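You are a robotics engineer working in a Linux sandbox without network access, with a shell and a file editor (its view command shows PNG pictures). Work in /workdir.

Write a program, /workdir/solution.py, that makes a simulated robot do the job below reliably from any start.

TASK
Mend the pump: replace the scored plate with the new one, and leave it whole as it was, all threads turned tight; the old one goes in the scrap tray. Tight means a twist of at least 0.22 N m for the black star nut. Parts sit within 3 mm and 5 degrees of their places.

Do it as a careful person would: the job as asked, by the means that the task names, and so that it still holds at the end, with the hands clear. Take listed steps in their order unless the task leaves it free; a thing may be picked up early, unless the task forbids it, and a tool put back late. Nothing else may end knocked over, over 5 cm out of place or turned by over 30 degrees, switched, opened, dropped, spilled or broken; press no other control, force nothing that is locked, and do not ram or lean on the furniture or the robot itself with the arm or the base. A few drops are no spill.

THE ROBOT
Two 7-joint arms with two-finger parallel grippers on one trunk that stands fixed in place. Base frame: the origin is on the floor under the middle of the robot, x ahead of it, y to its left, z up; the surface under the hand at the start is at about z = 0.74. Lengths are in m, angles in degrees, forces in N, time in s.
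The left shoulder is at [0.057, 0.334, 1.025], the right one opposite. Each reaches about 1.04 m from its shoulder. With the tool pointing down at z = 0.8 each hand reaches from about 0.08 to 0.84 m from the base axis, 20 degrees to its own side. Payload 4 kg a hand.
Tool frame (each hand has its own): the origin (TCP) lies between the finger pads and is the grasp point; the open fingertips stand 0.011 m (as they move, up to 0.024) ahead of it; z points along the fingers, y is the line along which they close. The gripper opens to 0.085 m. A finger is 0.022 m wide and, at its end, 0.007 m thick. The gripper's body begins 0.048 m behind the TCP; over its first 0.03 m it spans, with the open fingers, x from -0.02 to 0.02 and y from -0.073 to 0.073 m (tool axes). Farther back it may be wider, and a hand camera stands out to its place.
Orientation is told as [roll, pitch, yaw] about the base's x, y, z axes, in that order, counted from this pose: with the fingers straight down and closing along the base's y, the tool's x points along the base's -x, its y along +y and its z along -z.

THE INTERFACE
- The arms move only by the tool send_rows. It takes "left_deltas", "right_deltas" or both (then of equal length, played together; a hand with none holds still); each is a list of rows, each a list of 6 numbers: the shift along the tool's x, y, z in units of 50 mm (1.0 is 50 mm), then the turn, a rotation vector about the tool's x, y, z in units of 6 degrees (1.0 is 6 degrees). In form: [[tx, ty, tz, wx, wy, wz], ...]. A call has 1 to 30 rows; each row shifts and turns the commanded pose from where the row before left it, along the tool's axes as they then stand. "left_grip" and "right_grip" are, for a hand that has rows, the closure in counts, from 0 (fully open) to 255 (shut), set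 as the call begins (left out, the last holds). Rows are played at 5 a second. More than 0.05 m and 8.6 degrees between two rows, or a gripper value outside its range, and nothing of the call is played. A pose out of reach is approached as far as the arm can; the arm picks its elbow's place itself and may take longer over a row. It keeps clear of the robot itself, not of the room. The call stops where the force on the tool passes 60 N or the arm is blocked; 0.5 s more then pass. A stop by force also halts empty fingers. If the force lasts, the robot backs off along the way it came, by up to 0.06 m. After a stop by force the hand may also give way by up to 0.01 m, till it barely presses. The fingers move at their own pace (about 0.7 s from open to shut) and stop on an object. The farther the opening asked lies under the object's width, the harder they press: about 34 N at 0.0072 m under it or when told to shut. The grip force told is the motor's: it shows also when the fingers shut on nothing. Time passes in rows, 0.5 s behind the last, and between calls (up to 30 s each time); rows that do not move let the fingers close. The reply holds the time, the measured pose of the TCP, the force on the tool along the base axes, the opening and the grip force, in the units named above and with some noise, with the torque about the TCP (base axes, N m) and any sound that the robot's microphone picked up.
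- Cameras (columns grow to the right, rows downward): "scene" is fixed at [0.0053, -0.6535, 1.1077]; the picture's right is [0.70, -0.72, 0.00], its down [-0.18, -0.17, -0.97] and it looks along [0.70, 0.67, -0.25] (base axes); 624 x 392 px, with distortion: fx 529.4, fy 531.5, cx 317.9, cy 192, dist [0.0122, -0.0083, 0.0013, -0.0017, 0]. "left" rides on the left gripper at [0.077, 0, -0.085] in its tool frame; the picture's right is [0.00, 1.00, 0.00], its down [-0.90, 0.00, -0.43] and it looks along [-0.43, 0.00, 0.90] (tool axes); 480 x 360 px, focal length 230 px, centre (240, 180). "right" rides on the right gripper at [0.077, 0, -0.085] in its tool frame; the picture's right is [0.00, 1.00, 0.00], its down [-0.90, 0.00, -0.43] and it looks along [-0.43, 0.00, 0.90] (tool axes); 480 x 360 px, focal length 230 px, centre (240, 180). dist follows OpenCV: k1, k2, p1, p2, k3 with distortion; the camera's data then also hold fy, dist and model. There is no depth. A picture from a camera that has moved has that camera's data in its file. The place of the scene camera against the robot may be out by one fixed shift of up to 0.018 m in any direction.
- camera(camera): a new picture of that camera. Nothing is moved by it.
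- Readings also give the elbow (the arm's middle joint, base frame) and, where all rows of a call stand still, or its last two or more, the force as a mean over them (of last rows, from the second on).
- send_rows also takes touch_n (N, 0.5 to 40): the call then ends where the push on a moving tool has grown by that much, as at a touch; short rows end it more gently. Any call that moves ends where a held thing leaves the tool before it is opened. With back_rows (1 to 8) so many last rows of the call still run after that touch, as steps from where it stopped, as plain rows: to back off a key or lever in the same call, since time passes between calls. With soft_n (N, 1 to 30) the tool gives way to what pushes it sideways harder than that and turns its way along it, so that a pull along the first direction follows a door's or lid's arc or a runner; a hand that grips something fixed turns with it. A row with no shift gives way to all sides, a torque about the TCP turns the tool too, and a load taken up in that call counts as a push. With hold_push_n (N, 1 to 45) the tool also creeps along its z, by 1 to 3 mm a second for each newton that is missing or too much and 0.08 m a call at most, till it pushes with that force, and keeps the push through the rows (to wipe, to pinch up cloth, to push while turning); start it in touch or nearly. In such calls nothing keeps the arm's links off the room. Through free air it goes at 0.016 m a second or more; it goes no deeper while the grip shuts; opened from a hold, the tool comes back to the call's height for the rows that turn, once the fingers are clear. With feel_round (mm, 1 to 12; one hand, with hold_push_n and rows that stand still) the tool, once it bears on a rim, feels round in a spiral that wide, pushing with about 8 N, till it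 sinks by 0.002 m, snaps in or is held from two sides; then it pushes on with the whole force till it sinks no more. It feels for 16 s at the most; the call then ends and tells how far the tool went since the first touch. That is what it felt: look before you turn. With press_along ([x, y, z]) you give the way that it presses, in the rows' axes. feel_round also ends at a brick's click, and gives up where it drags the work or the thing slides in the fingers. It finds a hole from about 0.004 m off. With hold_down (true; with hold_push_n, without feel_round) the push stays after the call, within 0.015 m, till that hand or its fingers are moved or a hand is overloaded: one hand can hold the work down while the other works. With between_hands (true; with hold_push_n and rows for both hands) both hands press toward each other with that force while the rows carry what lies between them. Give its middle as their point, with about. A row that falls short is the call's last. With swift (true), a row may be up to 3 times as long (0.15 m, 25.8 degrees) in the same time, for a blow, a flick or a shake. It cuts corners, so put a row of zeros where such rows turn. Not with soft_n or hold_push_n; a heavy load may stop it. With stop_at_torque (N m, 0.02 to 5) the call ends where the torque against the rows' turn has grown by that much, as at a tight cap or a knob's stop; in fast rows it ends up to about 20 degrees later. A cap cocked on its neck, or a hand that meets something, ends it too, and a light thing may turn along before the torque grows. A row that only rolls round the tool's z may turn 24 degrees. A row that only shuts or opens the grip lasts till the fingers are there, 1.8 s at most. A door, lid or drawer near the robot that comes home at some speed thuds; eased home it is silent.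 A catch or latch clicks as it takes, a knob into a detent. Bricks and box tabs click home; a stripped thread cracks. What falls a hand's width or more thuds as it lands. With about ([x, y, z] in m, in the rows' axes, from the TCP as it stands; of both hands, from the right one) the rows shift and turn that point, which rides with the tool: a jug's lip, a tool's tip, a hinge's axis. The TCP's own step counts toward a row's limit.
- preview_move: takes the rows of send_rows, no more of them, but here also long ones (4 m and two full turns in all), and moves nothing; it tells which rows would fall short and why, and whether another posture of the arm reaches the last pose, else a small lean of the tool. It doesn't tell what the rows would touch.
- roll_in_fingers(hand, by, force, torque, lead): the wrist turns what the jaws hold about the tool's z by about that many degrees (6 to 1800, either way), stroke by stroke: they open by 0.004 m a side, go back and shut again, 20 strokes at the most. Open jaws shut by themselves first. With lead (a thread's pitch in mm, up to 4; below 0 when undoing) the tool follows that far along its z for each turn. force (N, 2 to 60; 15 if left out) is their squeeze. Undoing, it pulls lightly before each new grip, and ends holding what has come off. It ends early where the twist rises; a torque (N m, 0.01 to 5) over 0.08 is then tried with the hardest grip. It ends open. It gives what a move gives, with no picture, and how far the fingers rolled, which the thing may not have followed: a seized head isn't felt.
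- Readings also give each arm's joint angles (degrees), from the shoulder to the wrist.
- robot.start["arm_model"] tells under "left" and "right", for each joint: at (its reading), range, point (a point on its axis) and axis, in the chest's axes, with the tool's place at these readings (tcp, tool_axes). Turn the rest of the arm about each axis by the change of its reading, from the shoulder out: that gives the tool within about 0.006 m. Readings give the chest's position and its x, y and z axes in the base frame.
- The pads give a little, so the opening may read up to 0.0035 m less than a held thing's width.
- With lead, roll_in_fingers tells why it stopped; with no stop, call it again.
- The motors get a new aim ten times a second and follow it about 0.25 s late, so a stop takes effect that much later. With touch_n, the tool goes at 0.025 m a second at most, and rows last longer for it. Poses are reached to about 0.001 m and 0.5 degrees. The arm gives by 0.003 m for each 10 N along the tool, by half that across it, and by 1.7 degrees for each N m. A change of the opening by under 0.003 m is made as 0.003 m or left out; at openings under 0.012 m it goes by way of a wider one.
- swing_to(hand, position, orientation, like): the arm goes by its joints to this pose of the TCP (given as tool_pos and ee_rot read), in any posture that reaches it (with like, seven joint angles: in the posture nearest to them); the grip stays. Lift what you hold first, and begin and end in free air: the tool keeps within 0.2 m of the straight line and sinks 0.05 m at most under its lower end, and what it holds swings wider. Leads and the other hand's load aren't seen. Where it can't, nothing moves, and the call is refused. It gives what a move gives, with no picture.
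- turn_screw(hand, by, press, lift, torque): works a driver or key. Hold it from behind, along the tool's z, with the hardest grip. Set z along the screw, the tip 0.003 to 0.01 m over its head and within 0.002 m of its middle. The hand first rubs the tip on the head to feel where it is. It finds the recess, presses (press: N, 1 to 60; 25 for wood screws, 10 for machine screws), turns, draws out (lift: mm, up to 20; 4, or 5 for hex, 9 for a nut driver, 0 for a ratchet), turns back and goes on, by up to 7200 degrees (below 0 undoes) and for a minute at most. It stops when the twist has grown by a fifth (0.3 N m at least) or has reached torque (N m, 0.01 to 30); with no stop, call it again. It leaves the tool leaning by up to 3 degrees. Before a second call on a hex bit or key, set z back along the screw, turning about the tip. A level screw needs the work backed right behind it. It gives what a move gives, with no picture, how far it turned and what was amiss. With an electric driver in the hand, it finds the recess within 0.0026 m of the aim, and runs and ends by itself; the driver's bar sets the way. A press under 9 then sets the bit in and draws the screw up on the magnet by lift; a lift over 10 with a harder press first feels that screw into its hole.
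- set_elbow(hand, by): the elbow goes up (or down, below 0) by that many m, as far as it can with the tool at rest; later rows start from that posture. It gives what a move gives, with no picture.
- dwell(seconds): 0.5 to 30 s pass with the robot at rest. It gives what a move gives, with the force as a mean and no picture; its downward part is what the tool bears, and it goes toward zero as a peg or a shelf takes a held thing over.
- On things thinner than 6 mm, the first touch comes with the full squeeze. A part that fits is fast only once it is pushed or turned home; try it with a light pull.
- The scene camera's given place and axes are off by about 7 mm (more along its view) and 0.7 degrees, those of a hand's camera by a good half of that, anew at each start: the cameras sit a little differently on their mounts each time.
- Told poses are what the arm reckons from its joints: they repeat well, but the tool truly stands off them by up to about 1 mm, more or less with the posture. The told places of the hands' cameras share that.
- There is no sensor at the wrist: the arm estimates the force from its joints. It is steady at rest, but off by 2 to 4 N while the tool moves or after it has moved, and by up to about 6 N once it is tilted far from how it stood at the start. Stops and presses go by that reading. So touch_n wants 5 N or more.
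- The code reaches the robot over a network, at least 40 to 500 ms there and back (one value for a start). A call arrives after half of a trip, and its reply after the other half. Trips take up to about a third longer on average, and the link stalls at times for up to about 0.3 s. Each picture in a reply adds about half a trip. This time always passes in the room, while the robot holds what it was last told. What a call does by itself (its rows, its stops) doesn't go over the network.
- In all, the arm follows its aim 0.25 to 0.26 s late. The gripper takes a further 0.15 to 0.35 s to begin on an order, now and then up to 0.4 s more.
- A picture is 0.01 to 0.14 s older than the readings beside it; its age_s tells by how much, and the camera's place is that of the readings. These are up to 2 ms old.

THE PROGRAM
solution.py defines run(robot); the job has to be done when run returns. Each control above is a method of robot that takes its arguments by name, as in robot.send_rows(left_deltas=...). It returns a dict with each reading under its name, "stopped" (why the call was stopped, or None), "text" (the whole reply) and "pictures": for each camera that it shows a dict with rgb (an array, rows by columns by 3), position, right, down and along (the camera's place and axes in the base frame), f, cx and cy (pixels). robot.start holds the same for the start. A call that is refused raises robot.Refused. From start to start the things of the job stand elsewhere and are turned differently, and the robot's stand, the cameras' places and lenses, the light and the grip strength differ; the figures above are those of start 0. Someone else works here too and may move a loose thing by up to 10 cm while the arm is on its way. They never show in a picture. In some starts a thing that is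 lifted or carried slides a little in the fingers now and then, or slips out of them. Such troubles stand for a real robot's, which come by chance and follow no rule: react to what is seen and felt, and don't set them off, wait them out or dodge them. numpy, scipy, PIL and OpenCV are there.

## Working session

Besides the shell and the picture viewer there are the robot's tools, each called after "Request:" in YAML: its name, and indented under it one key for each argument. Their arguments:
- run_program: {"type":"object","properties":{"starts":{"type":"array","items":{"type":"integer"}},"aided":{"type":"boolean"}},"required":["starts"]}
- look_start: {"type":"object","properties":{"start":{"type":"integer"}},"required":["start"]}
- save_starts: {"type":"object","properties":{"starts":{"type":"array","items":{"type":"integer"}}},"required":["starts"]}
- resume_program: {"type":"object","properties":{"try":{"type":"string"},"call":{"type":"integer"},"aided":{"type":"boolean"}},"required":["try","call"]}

Start 0 reads:
clock: 0.0
left_tool_pos: [0.4085, 0.2122, 1.0843]
left_ee_rot: [0.0, 0.0, 0.1]
left_wrist_force: [0.1, 0.0, 0.1]
left_wrist_torque: [0.01, 0.05, 0.01]
left_finger_gap: 0.0853
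left_gripper_force: 0.0
left_joint angles: [-36.5, 27.3, -84.5, 89.3, 27.2, 88.1, 131.7]
left_elbow: [0.204, 0.4509, 1.4021]
right_tool_pos: [0.4931, -0.229, 1.0592]
right_ee_rot: [0.0, 0.0, 0.0]
right_wrist_force: [0.1, 0.1, 0.0]
right_wrist_torque: [-0.03, -0.01, 0.01]
right_finger_gap: 0.0853
right_gripper_force: 0.2
right_joint angles: [-25.9, 32.5, -67.5, 79.9, 29.8, 86.8, 140.2]
right_elbow: [0.2549, -0.435, 1.383]
chest position: [0.0, -0.0001, 1.0249]
chest axes: [[1.0, 0.0004, 0.0], [-0.0004, 1.0, 0.0], [0.0, 0.0, 1.0]]
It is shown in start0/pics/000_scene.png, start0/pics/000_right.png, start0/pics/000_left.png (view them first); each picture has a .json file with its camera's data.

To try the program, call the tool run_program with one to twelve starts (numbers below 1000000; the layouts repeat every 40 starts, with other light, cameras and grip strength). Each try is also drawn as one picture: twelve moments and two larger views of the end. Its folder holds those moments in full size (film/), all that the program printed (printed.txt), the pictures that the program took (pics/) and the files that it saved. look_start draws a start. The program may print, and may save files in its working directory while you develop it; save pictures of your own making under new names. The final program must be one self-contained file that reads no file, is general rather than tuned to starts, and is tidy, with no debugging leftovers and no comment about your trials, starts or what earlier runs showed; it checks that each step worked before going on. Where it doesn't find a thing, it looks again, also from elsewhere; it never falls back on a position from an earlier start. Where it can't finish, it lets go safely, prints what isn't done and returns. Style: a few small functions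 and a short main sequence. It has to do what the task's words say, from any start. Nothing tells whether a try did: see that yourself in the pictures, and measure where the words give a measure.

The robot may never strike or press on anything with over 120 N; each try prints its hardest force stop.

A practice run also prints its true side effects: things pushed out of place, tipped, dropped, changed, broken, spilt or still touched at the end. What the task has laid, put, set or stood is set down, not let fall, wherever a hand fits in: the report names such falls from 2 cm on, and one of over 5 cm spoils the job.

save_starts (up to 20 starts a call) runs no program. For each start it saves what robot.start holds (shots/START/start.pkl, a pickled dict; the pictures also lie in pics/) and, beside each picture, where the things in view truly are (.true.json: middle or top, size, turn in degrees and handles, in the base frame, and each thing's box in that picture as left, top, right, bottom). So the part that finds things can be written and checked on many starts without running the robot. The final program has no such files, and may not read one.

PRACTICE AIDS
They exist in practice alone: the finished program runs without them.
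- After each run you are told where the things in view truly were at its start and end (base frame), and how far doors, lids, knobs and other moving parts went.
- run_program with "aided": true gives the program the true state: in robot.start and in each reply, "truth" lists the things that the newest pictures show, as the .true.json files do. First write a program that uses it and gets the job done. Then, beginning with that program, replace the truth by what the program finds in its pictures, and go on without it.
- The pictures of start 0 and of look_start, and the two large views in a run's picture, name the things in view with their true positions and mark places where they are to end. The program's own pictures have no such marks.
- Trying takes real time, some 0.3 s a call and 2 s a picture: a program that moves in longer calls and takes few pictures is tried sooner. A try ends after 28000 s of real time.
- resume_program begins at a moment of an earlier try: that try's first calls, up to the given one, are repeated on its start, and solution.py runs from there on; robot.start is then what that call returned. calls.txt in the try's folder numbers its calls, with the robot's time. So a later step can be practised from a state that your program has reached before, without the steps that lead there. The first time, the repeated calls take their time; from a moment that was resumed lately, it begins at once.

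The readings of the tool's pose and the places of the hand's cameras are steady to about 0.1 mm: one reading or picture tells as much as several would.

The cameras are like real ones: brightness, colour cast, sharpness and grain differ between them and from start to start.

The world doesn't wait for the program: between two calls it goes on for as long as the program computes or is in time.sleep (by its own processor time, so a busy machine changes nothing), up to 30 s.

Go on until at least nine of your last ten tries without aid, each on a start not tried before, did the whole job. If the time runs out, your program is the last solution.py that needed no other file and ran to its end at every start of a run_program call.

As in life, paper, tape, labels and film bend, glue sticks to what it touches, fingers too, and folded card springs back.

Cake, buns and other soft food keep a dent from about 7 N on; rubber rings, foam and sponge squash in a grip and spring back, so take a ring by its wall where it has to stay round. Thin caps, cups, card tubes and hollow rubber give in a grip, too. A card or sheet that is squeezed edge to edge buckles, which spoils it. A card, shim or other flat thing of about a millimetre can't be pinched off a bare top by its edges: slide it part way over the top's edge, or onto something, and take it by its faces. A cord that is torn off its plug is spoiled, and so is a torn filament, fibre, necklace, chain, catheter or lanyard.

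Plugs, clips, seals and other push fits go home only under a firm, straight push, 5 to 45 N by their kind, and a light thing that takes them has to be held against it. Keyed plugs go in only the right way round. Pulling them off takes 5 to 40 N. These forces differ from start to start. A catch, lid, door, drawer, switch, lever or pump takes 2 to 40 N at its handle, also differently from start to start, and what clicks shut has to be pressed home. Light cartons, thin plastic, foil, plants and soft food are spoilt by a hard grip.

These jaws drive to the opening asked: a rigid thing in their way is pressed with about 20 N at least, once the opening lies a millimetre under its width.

```bash
cd /workdir; ls -laR . | head -50; cat start0/pics/*.json; nproc; free -g; python3 -V
```

```text
.:
total 16
drwxr-xr-x  4 agent agent 4096 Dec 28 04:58 .
drwxr-xr-x 22 root  root  4096 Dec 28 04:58 ..
drwxr-xr-x  2 agent agent 4096 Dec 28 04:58 pics
drwxr-xr-x  3 agent agent 4096 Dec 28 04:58 start0

./pics:
total 8
drwxr-xr-x 2 agent agent 4096 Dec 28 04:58 .
drwxr-xr-x 4 agent agent 4096 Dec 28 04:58 ..

./start0:
total 12
drwxr-xr-x 3 agent agent 4096 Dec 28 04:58 .
drwxr-xr-x 4 agent agent 4096 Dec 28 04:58 ..
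drwxr-xr-x 2 agent agent 4096 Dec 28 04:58 pics

./start0/pics:
total 780
drwxr-xr-x 2 agent agent   4096 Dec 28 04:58 .
drwxr-xr-x 3 agent agent   4096 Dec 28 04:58 ..
-rw-r--r-- 1 agent agent    196 Jan  1  1970 000_left.json
-rw-r--r-- 1 agent agent 208429 Jan  1  1970 000_left.png
-rw-r--r-- 1 agent agent    198 Jan  1  1970 000_right.json
-rw-r--r-- 1 agent agent 201502 Jan  1  1970 000_right.png
-rw-r--r-- 1 agent agent    275 Jan  1  1970 000_scene.json
-rw-r--r-- 1 agent agent 361486 Jan  1  1970 000_scene.png
{"position": [0.3334, 0.2129, 1.1692], "right": [-0.0013, 1.0, -0.0003], "down": [0.9034, 0.0013, 0.4288], "along": [0.4288, 0.0002, -0.9034], "f": 230.4, "cx": 240.0, "cy": 180.0, "age_s": 0.114}{"position": [0.4167, -0.2289, 1.1426], "right": [0.0011, 1.0, -0.0001], "down": [0.9031, -0.0009, 0.4295], "along": [0.4295, -0.0006, -0.9031], "f": 230.4, "cx": 240.0, "cy": 180.0, "age_s": 0.079}{"position": [0.0053, -0.6535, 1.1077], "right": [0.6954, -0.7187, 0.0], "down": [-0.179, -0.1732, -0.9685], "along": [0.696, 0.6735, -0.249], "f": 529.4, "cx": 317.9, "cy": 192.0, "fy": 531.5, "dist": [0.0122, -0.0083, 0.0013, -0.0017, 0], "model": "radial", "age_s": 0.113}2
               total        used        free      shared  buff/cache   available
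Mem:               3           0           3           0           0           3
Swap:              0           0           0
Python 3.13.15
```

View /workdir/start0/pics/000_scene.png

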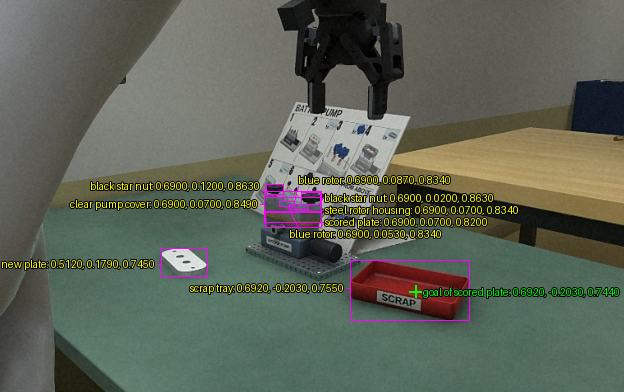

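View /workdir/start0/pics/000_right.png

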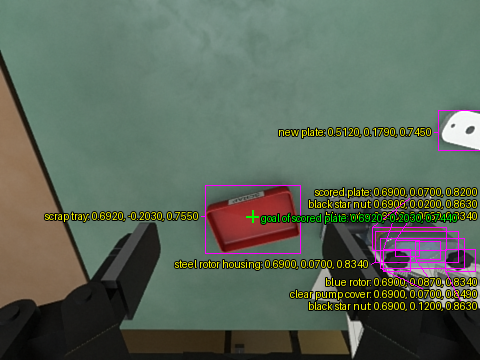

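View /workdir/start0/pics/000_left.png

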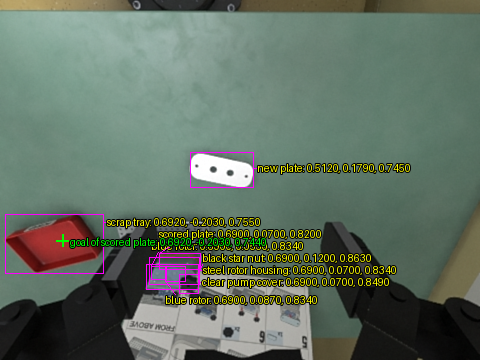

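Request:
save_starts:
  starts: [0,1,2,3,4,5,6,7,8,9,10,11,12,13,14,15,16,17,18,19]

```text
shots/0: start.pkl, pics/000_scene.true.json, pics/000_right.true.json, pics/000_left.true.json
shots/1: start.pkl, pics/000_scene.true.json, pics/000_right.true.json, pics/000_left.true.json
shots/2: start.pkl, pics/000_scene.true.json, pics/000_right.true.json, pics/000_left.true.json
shots/3: start.pkl, pics/000_scene.true.json, pics/000_right.true.json, pics/000_left.true.json
shots/4: start.pkl, pics/000_scene.true.json, pics/000_right.true.json, pics/000_left.true.json
shots/5: start.pkl, pics/000_scene.true.json, pics/000_right.true.json, pics/000_left.true.json
shots/6: start.pkl, pics/000_scene.true.json, pics/000_right.true.json, pics/000_left.true.json
shots/7: start.pkl, pics/000_scene.true.json, pics/000_right.true.json, pics/000_left.true.json
shots/8: start.pkl, pics/000_scene.true.json, pics/000_right.true.json, pics/000_left.true.json
shots/9: start.pkl, pics/000_scene.true.json, pics/000_right.true.json, pics/000_left.true.json
shots/10: start.pkl, pics/000_scene.true.json, pics/000_right.true.json, pics/000_left.true.json
shots/11: start.pkl, pics/000_scene.true.json, pics/000_right.true.json, pics/000_left.true.json
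shots/12: start.pkl, pics/000_scene.true.json, pics/000_right.true.json, pics/000_left.true.json
shots/13: start.pkl, pics/000_scene.true.json, pics/000_right.true.json, pics/000_left.true.json
shots/14: start.pkl, pics/000_scene.true.json, pics/000_right.true.json, pics/000_left.true.json
shots/15: start.pkl, pics/000_scene.true.json, pics/000_right.true.json, pics/000_left.true.json
shots/16: start.pkl, pics/000_scene.true.json, pics/000_right.true.json, pics/000_left.true.json
shots/17: start.pkl, pics/000_scene.true.json, pics/000_right.true.json, pics/000_left.true.json
shots/18: start.pkl, pics/000_scene.true.json, pics/000_right.true.json, pics/000_left.true.json
shots/19: start.pkl, pics/000_scene.true.json, pics/000_right.true.json, pics/000_left.true.json
```

Request:
save_starts:
  starts: [20,21,22,23,24,25,26,27,28,29,30,31,32,33,34,35,36,37,38,39]

```text
shots/20: start.pkl, pics/000_scene.true.json, pics/000_right.true.json, pics/000_left.true.json
shots/21: start.pkl, pics/000_scene.true.json, pics/000_right.true.json, pics/000_left.true.json
shots/22: start.pkl, pics/000_scene.true.json, pics/000_right.true.json, pics/000_left.true.json
shots/23: start.pkl, pics/000_scene.true.json, pics/000_right.true.json, pics/000_left.true.json
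shots/24: start.pkl, pics/000_scene.true.json, pics/000_right.true.json, pics/000_left.true.json
shots/25: start.pkl, pics/000_scene.true.json, pics/000_right.true.json, pics/000_left.true.json
shots/26: start.pkl, pics/000_scene.true.json, pics/000_right.true.json, pics/000_left.true.json
shots/27: start.pkl, pics/000_scene.true.json, pics/000_right.true.json, pics/000_left.true.json
shots/28: start.pkl, pics/000_scene.true.json, pics/000_right.true.json, pics/000_left.true.json
shots/29: start.pkl, pics/000_scene.true.json, pics/000_right.true.json, pics/000_left.true.json
shots/30: start.pkl, pics/000_scene.true.json, pics/000_right.true.json, pics/000_left.true.json
shots/31: start.pkl, pics/000_scene.true.json, pics/000_right.true.json, pics/000_left.true.json
shots/32: start.pkl, pics/000_scene.true.json, pics/000_right.true.json, pics/000_left.true.json
shots/33: start.pkl, pics/000_scene.true.json, pics/000_right.true.json, pics/000_left.true.json
shots/34: start.pkl, pics/000_scene.true.json, pics/000_right.true.json, pics/000_left.true.json
shots/35: start.pkl, pics/000_scene.true.json, pics/000_right.true.json, pics/000_left.true.json
shots/36: start.pkl, pics/000_scene.true.json, pics/000_right.true.json, pics/000_left.true.json
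shots/37: start.pkl, pics/000_scene.true.json, pics/000_right.true.json, pics/000_left.true.json
shots/38: start.pkl, pics/000_scene.true.json, pics/000_right.true.json, pics/000_left.true.json
shots/39: start.pkl, pics/000_scene.true.json, pics/000_right.true.json, pics/000_left.true.json
```

```bash
cd /workdir; ls -R shots/0; cat shots/0/pics/000_scene.true.json; echo; python3 -c "
import pickle
s=pickle.load(open('shots/0/start.pkl','rb'))
for k,v in s.items():
    if k!='pictures': print(k, ':', v)
print({k:list(v.keys()) for k,v in s['pictures'].items()})
"; pip list 2>/dev/null
```

```text
shots/0:
pics
start.pkl

shots/0/pics:
000_left.json
000_left.png
000_left.true.json
000_right.json
000_right.png
000_right.true.json
000_scene.json
000_scene.png
000_scene.true.json
{"time_s": 0.0, "things": [{"name": "new plate", "centre": [0.512, 0.179, 0.745], "size": [0.124, 0.054, 0.01], "yaw": 77.0, "tilt": 0, "foot_top_z": [0.74, 0.75], "box": [161, 248, 207, 276]}, {"name": "blue rotor", "centre": [0.69, 0.087, 0.834], "size": [0.04, 0.04, 0.017], "yaw": -90.0, "tilt": 0, "foot_top_z": [0.825, 0.842], "box": [279, 201, 294, 206]}, {"name": "blue rotor", "centre": [0.69, 0.053, 0.834], "size": [0.04, 0.04, 0.017], "yaw": -45.0, "tilt": 0, "foot_top_z": [0.825, 0.842], "box": [289, 204, 308, 209]}, {"name": "steel rotor housing", "centre": [0.69, 0.07, 0.834], "size": [0.124, 0.054, 0.018], "yaw": -90.0, "tilt": 0, "foot_top_z": [0.825, 0.843], "box": [264, 197, 321, 222]}, {"name": "clear pump cover", "centre": [0.69, 0.07, 0.849], "size": [0.124, 0.054, 0.012], "yaw": -90.0, "tilt": 0, "foot_top_z": [0.843, 0.855], "box": [264, 191, 321, 212]}, {"name": "black star nut", "centre": [0.69, 0.12, 0.863], "size": [0.034, 0.032, 0.016], "yaw": -90.0, "tilt": 0, "foot_top_z":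 [0.855, 0.871], "box": [266, 184, 283, 194]}, {"name": "black star nut", "centre": [0.69, 0.02, 0.863], "size": [0.034, 0.032, 0.016], "yaw": -90.0, "tilt": 0, "foot_top_z": [0.855, 0.871], "box": [301, 192, 320, 204]}, {"name": "scored plate", "centre": [0.69, 0.07, 0.82], "size": [0.124, 0.054, 0.01], "yaw": -90.0, "tilt": 0, "foot_top_z": [0.815, 0.825], "box": [265, 211, 321, 227]}, {"name": "pump scrap", "top": [0.692, -0.203, 0.744], "size": [0.164, 0.104], "yaw": -73.0}, {"name": "scrap tray", "centre": [0.692, -0.203, 0.755], "size": [0.17, 0.11, 0.03], "yaw": -73.0, "tilt": 0, "foot_top_z": [0.74, 0.77], "box": [350, 260, 469, 320]}]}
stopped : None
text : clock: 0.0
left_tool_pos: [0.4085, 0.2122, 1.0843]
left_ee_rot: [0.0, 0.0, 0.1]
left_wrist_force: [0.1, 0.0, 0.1]
left_wrist_torque: [0.01, 0.05, 0.01]
left_finger_gap: 0.0853
left_gripper_force: 0.0
left_joint angles: [-36.5, 27.3, -84.5, 89.3, 27.2, 88.1, 131.7]
left_elbow: [0.204, 0.4509, 1.4021]
right_tool_pos: [0.4931, -0.229, 1.0592]
right_ee_rot: [0.0, 0.0, 0.0]
right_wrist_force: [0.1, 0.1, 0.0]
right_wrist_torque: [-0.03, -0.01, 0.01]
right_finger_gap: 0.0853
right_gripper_force: 0.2
right_joint angles: [-25.9, 32.5, -67.5, 79.9, 29.8, 86.8, 140.2]
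right_elbow: [0.2549, -0.435, 1.383]
chest position: [0.0, -0.0001, 1.0249]
chest axes: [[1.0, 0.0004, 0.0], [-0.0004, 1.0, 0.0], [0.0, 0.0, 1.0]]
clock : 0.0
left_tool_pos : [0.4085, 0.2122, 1.0843]
left_ee_rot : [0.0, 0.0, 0.1]
left_wrist_force : [0.1, 0.0, 0.1]
left_wrist_torque : [0.01, 0.05, 0.01]
left_finger_gap : 0.0853
left_gripper_force : 0.0
left_joint angles : [-36.5, 27.3, -84.5, 89.3, 27.2, 88.1, 131.7]
left_elbow : [0.204, 0.4509, 1.4021]
right_tool_pos : [0.4931, -0.229, 1.0592]
right_ee_rot : [0.0, 0.0, 0.0]
right_wrist_force : [0.1, 0.1, 0.0]
right_wrist_torque : [-0.03, -0.01, 0.01]
right_finger_gap : 0.0853
right_gripper_force : 0.2
right_joint angles : [-25.9, 32.5, -67.5, 79.9, 29.8, 86.8, 140.2]
right_elbow : [0.2549, -0.435, 1.383]
chest position : [0.0, -0.0001, 1.0249]
chest axes : [[1.0, 0.0004, 0.0], [-0.0004, 1.0, 0.0], [0.0, 0.0, 1.0]]
arm_model : {'left': {'at': [-36.55, 27.29, -84.5, 89.35, 27.18, 88.07, 131.66], 'range': [[-175.0, 175.0], [-126.0, 126.0], [-175.0, 175.0], [2.0, 145.0], [-175.0, 175.0], [-117.0, 117.0], [-175.0, 175.0]], 'point': [[0.06, 0.33, -0.1284], [0.0568, 0.3343, 0.0], [0.1305, 0.3969, 0.187], [0.2038, 0.4505, 0.3768], [0.3384, 0.2912, 0.3727], [0.4087, 0.2121, 0.3691], [0.4086, 0.212, 0.2017]], 'axis': [[0.0, 0.0, -1.0], [-0.5955, 0.8034, 0.0], [0.3684, 0.2731, 0.8887], [0.6536, 0.6038, -0.4564], [0.6653, -0.7458, -0.0338], [0.7462, 0.6657, 0.0001], [-0.0001, 0.0002, -1.0]], 'slides': [False, False, False, False, False, False, False], 'tcp': [0.4085, 0.212, 0.0596], 'tool_axes': [[-1.0, -0.0014, 0.0001], [-0.0014, 1.0, 0.0002], [-0.0001, 0.0002, -1.0]]}, 'right': {'at': [-25.86, 32.52, -67.47, 79.88, 29.82, 86.8, 140.21], 'range': [[-175.0, 175.0], [-126.0, 126.0], [-175.0, 175.0], [2.0, 145.0], [-175.0, 175.0], [-117.0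, 117.0], [-175.0, 175.0]], 'point': [[0.06, -0.33, -0.1284], [0.0577, -0.3348, 0.0], [0.1567, -0.3899, 0.1774], [0.255, -0.4349, 0.3579], [0.4117, -0.2975, 0.3497], [0.4929, -0.2297, 0.3439], [0.4929, -0.2295, 0.1765]], 'axis': [[0.0, 0.0, 1.0], [0.4361, 0.8999, 0.0], [-0.4838, 0.2345, -0.8432], [-0.5337, 0.6845, 0.4966], [-0.7678, -0.6383, 0.0547], [-0.6393, 0.769, 0.0], [-0.0009, -0.0007, 1.0]], 'slides': [False, False, False, False, False, False, False], 'tcp': [0.493, -0.2293, 0.0344], 'tool_axes': [[-1.0, 0.0009, -0.0009], [0.0009, 1.0, 0.0007], [0.0009, 0.0007, -1.0]]}}
{'scene': ['position', 'right', 'down', 'along', 'f', 'cx', 'cy', 'fy', 'dist', 'model', 'age_s', 'rgb'], 'right': ['position', 'right', 'down', 'along', 'f', 'cx', 'cy', 'age_s', 'rgb'], 'left': ['position', 'right', 'down', 'along', 'f', 'cx', 'cy', 'age_s', 'rgb']}
```

```bash
cd /workdir; cat > /tmp/sum.py <<'E'
import json,pickle
for i in range(40):
    th={}
    best=[]
    for c in ['scene','left','right']:
        t=json.load(open(f'shots/{i}/pics/000_{c}.true.json'))['things']
        for x in t:
            k=(x['name'],tuple(x.get('centre',x.get('top'))))
            th[k]=x
    s=pickle.load(open(f'shots/{i}/start.pkl','rb'))
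    out=[]
    for k,x in th.items():
        if x['name'] in('new plate','scored plate','scrap tray'):
            out.append(f"{x['name'][:6]} {x['centre']} {x['yaw']:.0f} {x['size']}")
    rot=[x['yaw'] for x in th.values() if 'rotor' in x['name'] and 'blue' in x['name']]
    nut=[x['yaw'] for x in th.values() if 'nut' in x['name']]
    print(i,' | '.join(sorted(out)),rot,nut,len(th), set(k[0] for k in th)-{'new plate','scored plate','scrap tray','blue rotor','black star nut','steel rotor housing','clear pump cover','pump scrap'})
E
python3 /tmp/sum.py; python3 -c "import cv2,scipy,numpy,PIL;print(cv2.__version__,scipy.__version__,numpy.__version__,PIL.__version__)"; python3 -c "import matplotlib"; python3 -c "import mujoco"; python3 -c "import sklearn"; python3 -c "import torch"
```

```text
0 new pl [0.512, 0.179, 0.745] 77 [0.124, 0.054, 0.01] | scored [0.69, 0.07, 0.82] -90 [0.124, 0.054, 0.01] | scrap  [0.692, -0.203, 0.755] -73 [0.17, 0.11, 0.03] [-90.0, -45.0] [-90.0, -90.0] 10 set()
1 new pl [0.451, 0.15, 0.745] -176 [0.124, 0.054, 0.01] | scored [0.64, 0.02, 0.82] -90 [0.124, 0.054, 0.01] | scrap  [0.699, -0.233, 0.755] -50 [0.17, 0.11, 0.03] [-90.0, -45.0] [-90.0, -90.0] 10 set()
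2 new pl [0.62, 0.239, 0.745] 157 [0.124, 0.054, 0.01] | scored [0.64, 0.02, 0.82] -90 [0.124, 0.054, 0.01] | scrap  [0.588, -0.231, 0.755] -124 [0.17, 0.11, 0.03] [-90.0, -45.0] [-90.0, -90.0] 10 set()
3 new pl [0.679, 0.206, 0.745] -175 [0.124, 0.054, 0.01] | scored [0.69, 0.07, 0.82] -90 [0.124, 0.054, 0.01] [-90.0, -45.0] [-90.0, -90.0] 9 set()
4 new pl [0.638, 0.167, 0.745] -67 [0.124, 0.054, 0.01] | scored [0.69, -0.03, 0.82] -90 [0.124, 0.054, 0.01] | scrap  [0.634, -0.307, 0.755] -110 [0.17, 0.11, 0.03] [-90.0, -45.0] [-90.0, -90.0] 10 set()
5 new pl [0.553, 0.224, 0.745] -54 [0.124, 0.054, 0.01] | scored [0.69, 0.07, 0.82] -90 [0.124, 0.054, 0.01] | scrap  [0.688, -0.222, 0.755] -101 [0.17, 0.11, 0.03] [-90.0, -45.0] [-90.0, -90.0] 10 set()
6 new pl [0.61, 0.259, 0.745] 4 [0.124, 0.054, 0.01] | scored [0.64, 0.07, 0.82] -90 [0.124, 0.054, 0.01] [-90.0, -45.0] [-90.0, -90.0] 9 set()
7 new pl [0.523, 0.094, 0.745] -127 [0.124, 0.054, 0.01] | scored [0.64, -0.03, 0.82] -90 [0.124, 0.054, 0.01] | scrap  [0.662, -0.328, 0.755] -126 [0.17, 0.11, 0.03] [-90.0, -45.0] [-90.0, -90.0] 10 set()
8 new pl [0.579, 0.208, 0.745] 38 [0.124, 0.054, 0.01] | scored [0.69, 0.07, 0.82] -90 [0.124, 0.054, 0.01] | scrap  [0.651, -0.164, 0.755] -81 [0.17, 0.11, 0.03] [-90.0, -45.0] [-90.0, -90.0] 11 {'batter pump leaflet'}
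9 new pl [0.671, 0.217, 0.745] 174 [0.124, 0.054, 0.01] | scored [0.64, -0.03, 0.82] -90 [0.124, 0.054, 0.01] | scrap  [0.603, -0.286, 0.755] -75 [0.17, 0.11, 0.03] [-90.0, -45.0] [-90.0, -90.0] 10 set()
10 new pl [0.572, 0.244, 0.745] -180 [0.124, 0.054, 0.01] | scored [0.64, 0.02, 0.82] -90 [0.124, 0.054, 0.01] | scrap  [0.669, -0.249, 0.755] -58 [0.17, 0.11, 0.03] [-90.0, -45.0] [-90.0, -90.0] 10 set()
11 new pl [0.644, 0.202, 0.745] -160 [0.124, 0.054, 0.01] | scored [0.64, 0.02, 0.82] -90 [0.124, 0.054, 0.01] | scrap  [0.793, -0.243, 0.755] -99 [0.17, 0.11, 0.03] [-90.0, -45.0] [-90.0, -90.0] 10 set()
12 new pl [0.499, 0.09, 0.745] 116 [0.124, 0.054, 0.01] | scored [0.64, -0.03, 0.82] -90 [0.124, 0.054, 0.01] | scrap  [0.554, -0.301, 0.755] -54 [0.17, 0.11, 0.03] [-90.0, -45.0] [-90.0, -90.0] 10 set()
13 new pl [0.719, 0.177, 0.745] -42 [0.124, 0.054, 0.01] | scored [0.69, -0.03, 0.82] -90 [0.124, 0.054, 0.01] | scrap  [0.66, -0.294, 0.755] -59 [0.17, 0.11, 0.03] [-90.0, -45.0] [-90.0, -90.0] 10 set()
14 new pl [0.722, 0.091, 0.745] -13 [0.124, 0.054, 0.01] | scored [0.69, -0.03, 0.82] -90 [0.124, 0.054, 0.01] | scrap  [0.724, -0.312, 0.755] -68 [0.17, 0.11, 0.03] [-90.0, -45.0] [-90.0, -90.0] 10 set()
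15 new pl [0.768, 0.236, 0.745] -66 [0.124, 0.054, 0.01] | scored [0.69, 0.07, 0.82] -90 [0.124, 0.054, 0.01] | scrap  [0.643, -0.21, 0.755] -101 [0.17, 0.11, 0.03] [-90.0, -45.0] [-90.0, -90.0] 10 set()
16 new pl [0.644, 0.113, 0.745] 37 [0.124, 0.054, 0.01] | scored [0.64, -0.03, 0.82] -90 [0.124, 0.054, 0.01] | scrap  [0.579, -0.315, 0.755] -74 [0.17, 0.11, 0.03] [-90.0, -45.0] [-90.0, -90.0] 10 set()
17 new pl [0.491, 0.179, 0.745] 39 [0.124, 0.054, 0.01] | scored [0.64, 0.12, 0.82] -90 [0.124, 0.054, 0.01] | scrap  [0.655, -0.18, 0.755] -62 [0.17, 0.11, 0.03] [-90.0, -45.0] [-90.0, -90.0] 11 {'batter pump leaflet'}
18 new pl [0.572, 0.215, 0.745] 47 [0.124, 0.054, 0.01] | scored [0.64, 0.02, 0.82] -90 [0.124, 0.054, 0.01] | scrap  [0.646, -0.229, 0.755] -90 [0.17, 0.11, 0.03] [-90.0, -45.0] [-90.0, -90.0] 10 set()
19 new pl [0.64, 0.292, 0.745] -146 [0.124, 0.054, 0.01] | scored [0.64, 0.02, 0.82] -90 [0.124, 0.054, 0.01] | scrap  [0.642, -0.259, 0.755] -119 [0.17, 0.11, 0.03] [-90.0, -45.0] [-90.0, -90.0] 10 set()
20 new pl [0.665, 0.293, 0.745] 154 [0.124, 0.054, 0.01] | scored [0.69, 0.07, 0.82] -90 [0.124, 0.054, 0.01] | scrap  [0.634, -0.224, 0.755] -96 [0.17, 0.11, 0.03] [-90.0, -45.0] [-90.0, -90.0] 10 set()
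21 new pl [0.632, 0.386, 0.745] -60 [0.124, 0.054, 0.01] | scored [0.69, 0.12, 0.82] -90 [0.124, 0.054, 0.01] [-90.0, -45.0] [-90.0, -90.0] 9 set()
22 new pl [0.522, 0.238, 0.745] 78 [0.124, 0.054, 0.01] | scored [0.64, 0.02, 0.82] -90 [0.124, 0.054, 0.01] | scrap  [0.666, -0.255, 0.755] -117 [0.17, 0.11, 0.03] [-90.0, -45.0] [-90.0, -90.0] 11 {'batter pump leaflet'}
23 new pl [0.645, 0.247, 0.745] 170 [0.124, 0.054, 0.01] | scored [0.69, -0.03, 0.82] -90 [0.124, 0.054, 0.01] | scrap  [0.761, -0.296, 0.755] -70 [0.17, 0.11, 0.03] [-90.0, -45.0] [-90.0, -90.0] 10 set()
24 new pl [0.517, 0.176, 0.745] -42 [0.124, 0.054, 0.01] | scored [0.64, 0.12, 0.82] -90 [0.124, 0.054, 0.01] | scrap  [0.642, -0.148, 0.755] -95 [0.17, 0.11, 0.03] [-90.0, -45.0] [-90.0, -90.0] 10 set()
25 new pl [0.607, 0.103, 0.745] -22 [0.124, 0.054, 0.01] | scored [0.64, -0.03, 0.82] -90 [0.124, 0.054, 0.01] | scrap  [0.639, -0.288, 0.755] -62 [0.17, 0.11, 0.03] [-90.0, -45.0] [-90.0, -90.0] 10 set()
26 new pl [0.533, 0.199, 0.745] 49 [0.124, 0.054, 0.01] | scored [0.64, 0.02, 0.82] -90 [0.124, 0.054, 0.01] [-90.0, -45.0] [-90.0, -90.0] 9 set()
27 new pl [0.585, 0.173, 0.745] -119 [0.124, 0.054, 0.01] | scored [0.64, -0.03, 0.82] -90 [0.124, 0.054, 0.01] | scrap  [0.668, -0.333, 0.755] -79 [0.17, 0.11, 0.03] [-90.0, -45.0] [-90.0, -90.0] 10 set()
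28 new pl [0.727, 0.103, 0.745] 88 [0.124, 0.054, 0.01] | scored [0.64, 0.12, 0.82] -90 [0.124, 0.054, 0.01] | scrap  [0.67, -0.1, 0.755] -79 [0.17, 0.11, 0.03] [-90.0, -45.0] [-90.0, -90.0] 10 set()
29 new pl [0.687, 0.22, 0.745] 59 [0.124, 0.054, 0.01] | scored [0.69, -0.03, 0.82] -90 [0.124, 0.054, 0.01] [-90.0, -45.0] [-90.0, -90.0] 9 set()
30 new pl [0.614, 0.177, 0.745] -165 [0.124, 0.054, 0.01] | scored [0.69, -0.08, 0.82] -90 [0.124, 0.054, 0.01] | scrap  [0.673, -0.364, 0.755] -83 [0.17, 0.11, 0.03] [-90.0, -45.0] [-90.0, -90.0] 10 set()
31 new pl [0.589, 0.165, 0.745] -68 [0.124, 0.054, 0.01] | scored [0.69, 0.17, 0.82] -90 [0.124, 0.054, 0.01] | scrap  [0.696, -0.129, 0.755] -89 [0.17, 0.11, 0.03] [-90.0, -45.0] [-90.0, -90.0] 10 set()
32 new pl [0.615, 0.178, 0.745] -139 [0.124, 0.054, 0.01] | scored [0.64, 0.02, 0.82] -90 [0.124, 0.054, 0.01] [-90.0, -45.0] [-90.0, -90.0] 9 set()
33 new pl [0.55, 0.15, 0.745] -19 [0.124, 0.054, 0.01] | scored [0.64, 0.02, 0.82] -90 [0.124, 0.054, 0.01] | scrap  [0.681, -0.223, 0.755] -126 [0.17, 0.11, 0.03] [-90.0, -45.0] [-90.0, -90.0] 10 set()
34 new pl [0.618, 0.231, 0.745] 72 [0.124, 0.054, 0.01] | scored [0.69, -0.03, 0.82] -90 [0.124, 0.054, 0.01] | scrap  [0.721, -0.271, 0.755] -101 [0.17, 0.11, 0.03] [-90.0, -45.0] [-90.0, -90.0] 10 set()
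35 new pl [0.642, 0.23, 0.745] -54 [0.124, 0.054, 0.01] | scored [0.69, 0.07, 0.82] -90 [0.124, 0.054, 0.01] [-90.0, -45.0] [-90.0, -90.0] 9 set()
36 new pl [0.562, 0.235, 0.745] -12 [0.124, 0.054, 0.01] | scored [0.64, 0.12, 0.82] -90 [0.124, 0.054, 0.01] | scrap  [0.69, -0.186, 0.755] -120 [0.17, 0.11, 0.03] [-90.0, -45.0] [-90.0, -90.0] 10 set()
37 new pl [0.686, 0.247, 0.745] 133 [0.124, 0.054, 0.01] | scored [0.64, 0.02, 0.82] -90 [0.124, 0.054, 0.01] | scrap  [0.679, -0.266, 0.755] -97 [0.17, 0.11, 0.03] [-90.0, -45.0] [-90.0, -90.0] 10 set()
38 new pl [0.528, 0.189, 0.745] -150 [0.124, 0.054, 0.01] | scored [0.69, 0.07, 0.82] -90 [0.124, 0.054, 0.01] | scrap  [0.721, -0.214, 0.755] -103 [0.17, 0.11, 0.03] [-90.0, -45.0] [-90.0, -90.0] 10 set()
39 new pl [0.666, 0.227, 0.745] 146 [0.124, 0.054, 0.01] | scored [0.64, 0.07, 0.82] -90 [0.124, 0.054, 0.01] | scrap  [0.615, -0.167, 0.755] -89 [0.17, 0.11, 0.03] [-90.0, -45.0] [-90.0, -90.0] 10 set()
4.12.0 1.16.1 2.3.5 12.3.0Traceback (most recent call last):
  File "<string>", line 1, in <module>
    import matplotlib
ModuleNotFoundError: No module named 'matplotlib'
Traceback (most recent call last):
  File "<string>", line 1, in <module>
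    import sklearn
ModuleNotFoundError: No module named 'sklearn'
Traceback (most recent call last):
  File "<string>", line 1, in <module>
    import torch
ModuleNotFoundError: No module named 'torch'
```

```bash
cd /workdir; mkdir -p v; python3 -c "
from PIL import Image
im=Image.open('shots/0/pics/000_scene.png').crop((220,90,440,300)).resize((1100,1050),Image.LANCZOS);im.save('v/a.png')
W=Image.new('RGB',(624*3,392*3))
for i in range(9):
    W.paste(Image.open(f'shots/{i+1}/pics/000_scene.png'),((i%3)*624,(i//3)*392))
W.save('v/b.png')
"
```

```text
(no output)
```

View /workdir/v/a.png

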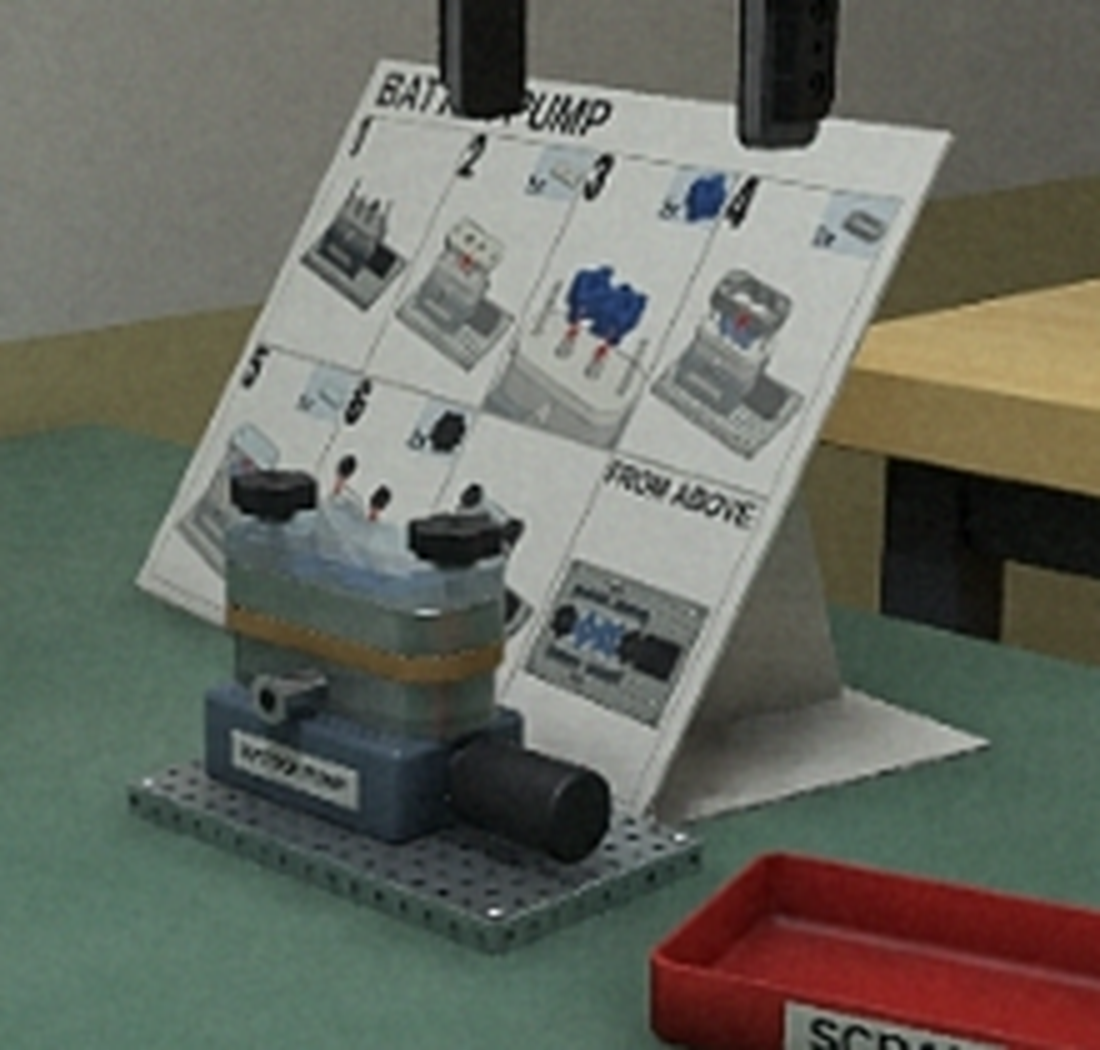

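View /workdir/v/b.png

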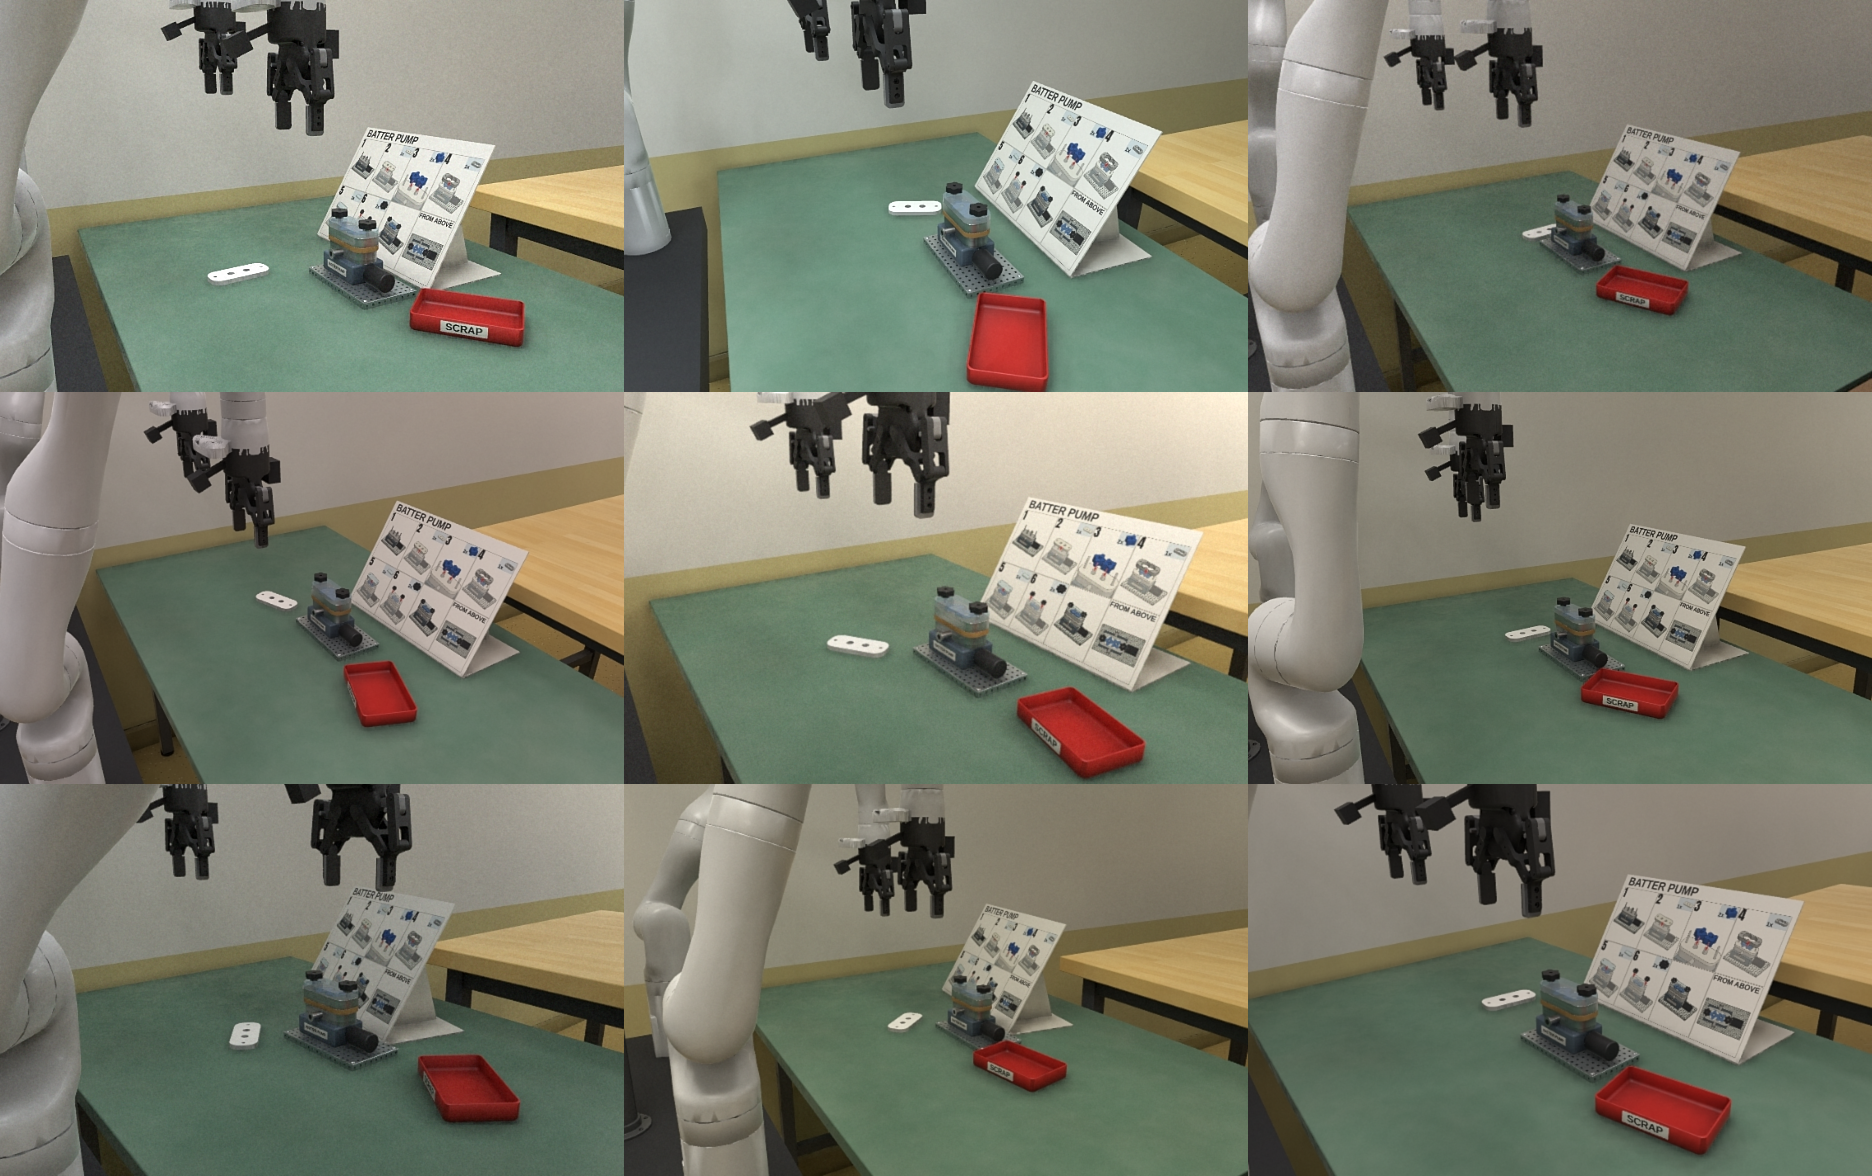

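```bash
cd /workdir; cat > lib0.py <<'E'
import numpy as np, cv2, pickle, json
from scipy.spatial.transform import Rotation as Rot
DOWN=np.diag([-1.,1.,-1.])
def rot(yaw=0,pitch=0,roll=0): return Rot.from_euler('xyz',[roll,pitch,yaw],degrees=True).as_matrix()@DOWN
class Arm:
    def __init__(s,robot,side):
        s.r=robot;s.side=side;s.last=robot.start
    def take(s,rep):
        s.last=rep;return rep
    def get(s,k): return np.array(s.last[f'{s.side}_{k}'])
    @property
    def p(s): return s.get('tool_pos')
    @property
    def R(s):
        r=s.get('ee_rot');return rot(r[2],r[1],r[0])
    def rows(s,p,R,step=0.04,turn=8):
        p0,R0=s.p,s.R
        rv=Rot.from_matrix(R0.T@R).as_rotvec()
        n=int(max(1,np.ceil(np.linalg.norm(p-p0)/step),np.ceil(np.degrees(np.linalg.norm(rv))/turn)))
        out=[]
        for i in range(n):
            Ri=R0@Rot.from_rotvec(rv*i/n).as_matrix()
            out.append([*(Ri.T@(p-p0)/n/0.05),*(np.degrees(rv)/n/6)])
        return [[float(x) for x in r] for r in out]
    def send(s,rows,grip=None,**kw):
        kw[f'{s.side}_deltas']=rows
        if grip is not None: kw[f'{s.side}_grip']=int(grip)
        return s.take(s.r.send_rows(**kw))
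    def go(s,p,R=None,step=0.04,turn=8,grip=None,**kw):
        R=s.R if R is None else R
        rows=s.rows(np.array(p,float),R,step,turn)
        for i in range(0,len(rows),30):
            rep=s.send(rows[i:i+30],grip,**kw)
            if rep['stopped']: break
        return rep
    def grip(s,g): return s.send([[0]*6],g)
    def show(s,tag=''):
        print(tag,'t',s.last['clock'],'p',s.p,'r',s.get('ee_rot'),'F',s.get('wrist_force'),'T',s.get('wrist_torque'),'gap',s.get('finger_gap'),s.get('gripper_force'),'stop',s.last['stopped'])
    def snap(s,name,cam=None):
        rep=s.r.camera(camera=cam or s.side)
        pic=rep['pictures'][cam or s.side]
        pickle.dump(dict(pic=pic,truth=rep.get('truth'),p=s.p,R=s.R,gap=s.get('finger_gap')),open(f'{name}.pkl','wb'))
        cv2.imwrite(f'{name}.png',cv2.cvtColor(np.asarray(pic['rgb']),cv2.COLOR_RGB2BGR))
        return rep
def find(rep,name): return [t for t in rep['truth'] if t['name']==name] 
E
cat lib0.py > solution.py; cat >> solution.py <<'E'
def run(robot):
    print(robot.start.get('truth'))
    L=Arm(robot,'left')
    c=np.array([0.69,0.07,0.0])
    rep=L.go([0.60,0.07,1.05],rot(0,-30)); print(rep['text']); print(rep.keys(), rep['pictures'].keys())
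    rep=L.snap('leaf1'); print(rep['text']); print(rep.keys())
    L.go([0.70,0.07,1.0],rot(0,-25));L.show();L.snap('leaf2')
    L.go([0.74,0.14,0.97],rot(0,-25));L.show();L.snap('leaf3')
    L.go([0.74,0.0,0.97],rot(0,-25));L.show();L.snap('leaf4')
    L.go([0.69,0.07,0.97],rot(0,0));L.show();L.snap('p1')
    L.go([0.69,0.07,0.91],rot(0,0));L.show();L.snap('p2')
    L.go([0.69,0.07,0.91],rot(0,25));L.show();L.snap('p3')
    L.go([0.62,0.07,0.91],rot(0,0));L.show();L.snap('p4')
    L.go([0.60,0.07,0.82],rot(0,-45));L.show();L.snap('p5')
    L.go([0.55,0.07,0.9],rot(0,0));
    L.go([0.512,0.179,0.80],rot(0,0));L.show();L.snap('n1')
    L.go([0.512,0.179,0.80],rot(0,25));L.show();L.snap('n2')
E
```

```text
(no output)
```

Request:
run_program:
  starts: [0]
  aided: true

```text
start 0: the program ran to its end; ended at 25 s after 23 calls; force stops 0; side effects: none; picture: runs/003_start0/film.png
truly, at the start (base frame, m): new plate middle [0.512, 0.179, 0.745], turned 77.0 degrees; blue rotor middle [0.69, 0.087, 0.834], turned -90.0 degrees; blue rotor middle [0.69, 0.053, 0.834], turned -45.0 degrees; steel rotor housing middle [0.69, 0.07, 0.834], turned -90.0 degrees; clear pump cover middle [0.69, 0.07, 0.849], turned -90.0 degrees; black star nut middle [0.69, 0.12, 0.863], turned -90.0 degrees; black star nut middle [0.69, 0.02, 0.863], turned -90.0 degrees; scored plate middle [0.69, 0.07, 0.82], turned -90.0 degrees; pump scrap top [0.692, -0.203, 0.744], turned -73.0 degrees; scrap tray middle [0.692, -0.203, 0.755], turned -73.0 degrees
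truly, at the end (base frame, m): new plate middle [0.512, 0.179, 0.745], turned 77.0 degrees; blue rotor middle [0.69, 0.087, 0.834], turned -90.0 degrees; blue rotor middle [0.69, 0.053, 0.834], turned -45.0 degrees; steel rotor housing middle [0.69, 0.07, 0.834], turned -90.0 degrees; clear pump cover middle [0.69, 0.07, 0.849], turned -90.0 degrees; black star nut middle [0.69, 0.12, 0.863], turned -90.0 degrees; black star nut middle [0.69, 0.02, 0.863], turned -90.0 degrees; scored plate middle [0.69, 0.07, 0.82], turned -90.0 degrees; pump scrap top [0.692, -0.203, 0.744], turned -73.0 degrees; batter pump leaflet middle [0.889, 0.168, 0.873], turned -101.0 degrees; scrap tray middle [0.692, -0.203, 0.755], turned -73.0 degrees
ot_top_z': [0.74, 0.77]}]
clock: 2.2
left_tool_pos: [0.5999, 0.0699, 1.0499]
left_ee_rot: [0.3, -29.9, -0.1]
left_wrist_force: [1.6, 1.7, -1.3]
left_wrist_torque: [-0.46, 0.2, 0.06]
left_finger_gap: 0.0853
left_gripper_force: 0.1
left_joint angles: [-1.2, 35.9, -61.9, 82.7, 60.1, 67.6, 110.5]
left_elbow: [0.302, 0.3439, 1.369]
right_tool_pos: [0.4931, -0.229, 1.0593]
right_ee_rot: [0.0, -0.1, 0.0]
right_wrist_force: [0.1, 0.2, 0.3]
right_wrist_torque: [-0.03, 0.06, -0.05]
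right_finger_gap: 0.0853
right_gripper_force: 0.0
right_joint angles: [-25.8, 32.5, -67.4, 79.9, 29.8, 86.8, 140.2]
right_elbow: [0.2549, -0.435, 1.383]
left joints allow a turn about the tool's z of: [70.0, -360.0]
chest position: [0.0, -0.0001, 1.0249]
chest axes: [[1.0, -0.0001, 0.0], [0.0001, 1.0, 0.0], [0.0, 0.0, 1.0]]
dict_keys(['stopped', 'text', 'clock', 'left_tool_pos', 'left_ee_rot', 'left_wrist_force', 'left_wrist_torque', 'left_finger_gap', 'left_gripper_force', 'left_joint angles', 'left_elbow', 'right_tool_pos', 'right_ee_rot', 'right_wrist_force', 'right_wrist_torque', 'right_finger_gap', 'right_gripper_force', 'right_joint angles', 'right_elbow', "left joints allow a turn about the tool's z of", 'chest position', 'chest axes', 'truth', 'pictures']) dict_keys([])
taken
dict_keys(['stopped', 'text', 'taken', 'truth', 'pictures'])
 t 4.0 p [0.6996 0.0695 0.9998] r [ -0.3 -24.9   0.2] F [0.9 0.3 0. ] T [-0.19  0.18  0.29] gap 0.0853 0.1 stop None
 t 5.7 p [0.741  0.1392 0.9712] r [ -0.2 -25.1  -0.2] F [0.1 1.5 1. ] T [-0.3   0.19 -0.11] gap 0.0853 0.1 stop None
 t 7.8 p [7.396e-01 2.000e-04 9.683e-01] r [  0.3 -25.3   0.2] F [-0.6  0.8  0.3] T [-0.07 -0.11  0.32] gap 0.0853 0.1 stop None
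 t 9.9 p [0.6913 0.0715 0.9714] r [-0.3  0.3 -0.1] F [ 1.4  1.8 -0.8] T [-0.25  0.15  0.32] gap 0.0853 0.1 stop None
 t 11.4 p [0.6896 0.0692 0.9099] r [ 0.2 -0.1 -0.1] F [ 0.9 -0.4  0.1] T [0.07 0.2  0.17] gap 0.0853 0.0 stop None
 t 13.3 p [0.6877 0.0693 0.9102] r [ 0.   5.8 -0.2] F [ 1.4 -1.6  0.4] T [0.09 0.4  0.23] gap 0.0853 0.1 stop None
 t 15.7 p [0.6212 0.0718 0.9092] r [0.2 0.1 0.2] F [ 0.1  1.8 -0.1] T [-0.27  0.01  0.43] gap 0.0853 0.1 stop None
 t 18.5 p [0.5996 0.0695 0.8194] r [  0.  -45.3   0.1] F [1.4 1.7 0.3] T [-0.41  0.29  0.06] gap 0.0853 0.1 stop None
 t 22.7 p [0.5111 0.1802 0.8005] r [0.2 0.2 0.1] F [0.8 0.3 1.8] T [0.03 0.13 0.19] gap 0.0853 0.0 stop None
 t 24.8 p [0.5116 0.1781 0.8002] r [-0.1 25.   0.2] F [2.8 0.8 0.1] T [-0.12  0.53  0.21] gap 0.0853 0.1 stop None
```

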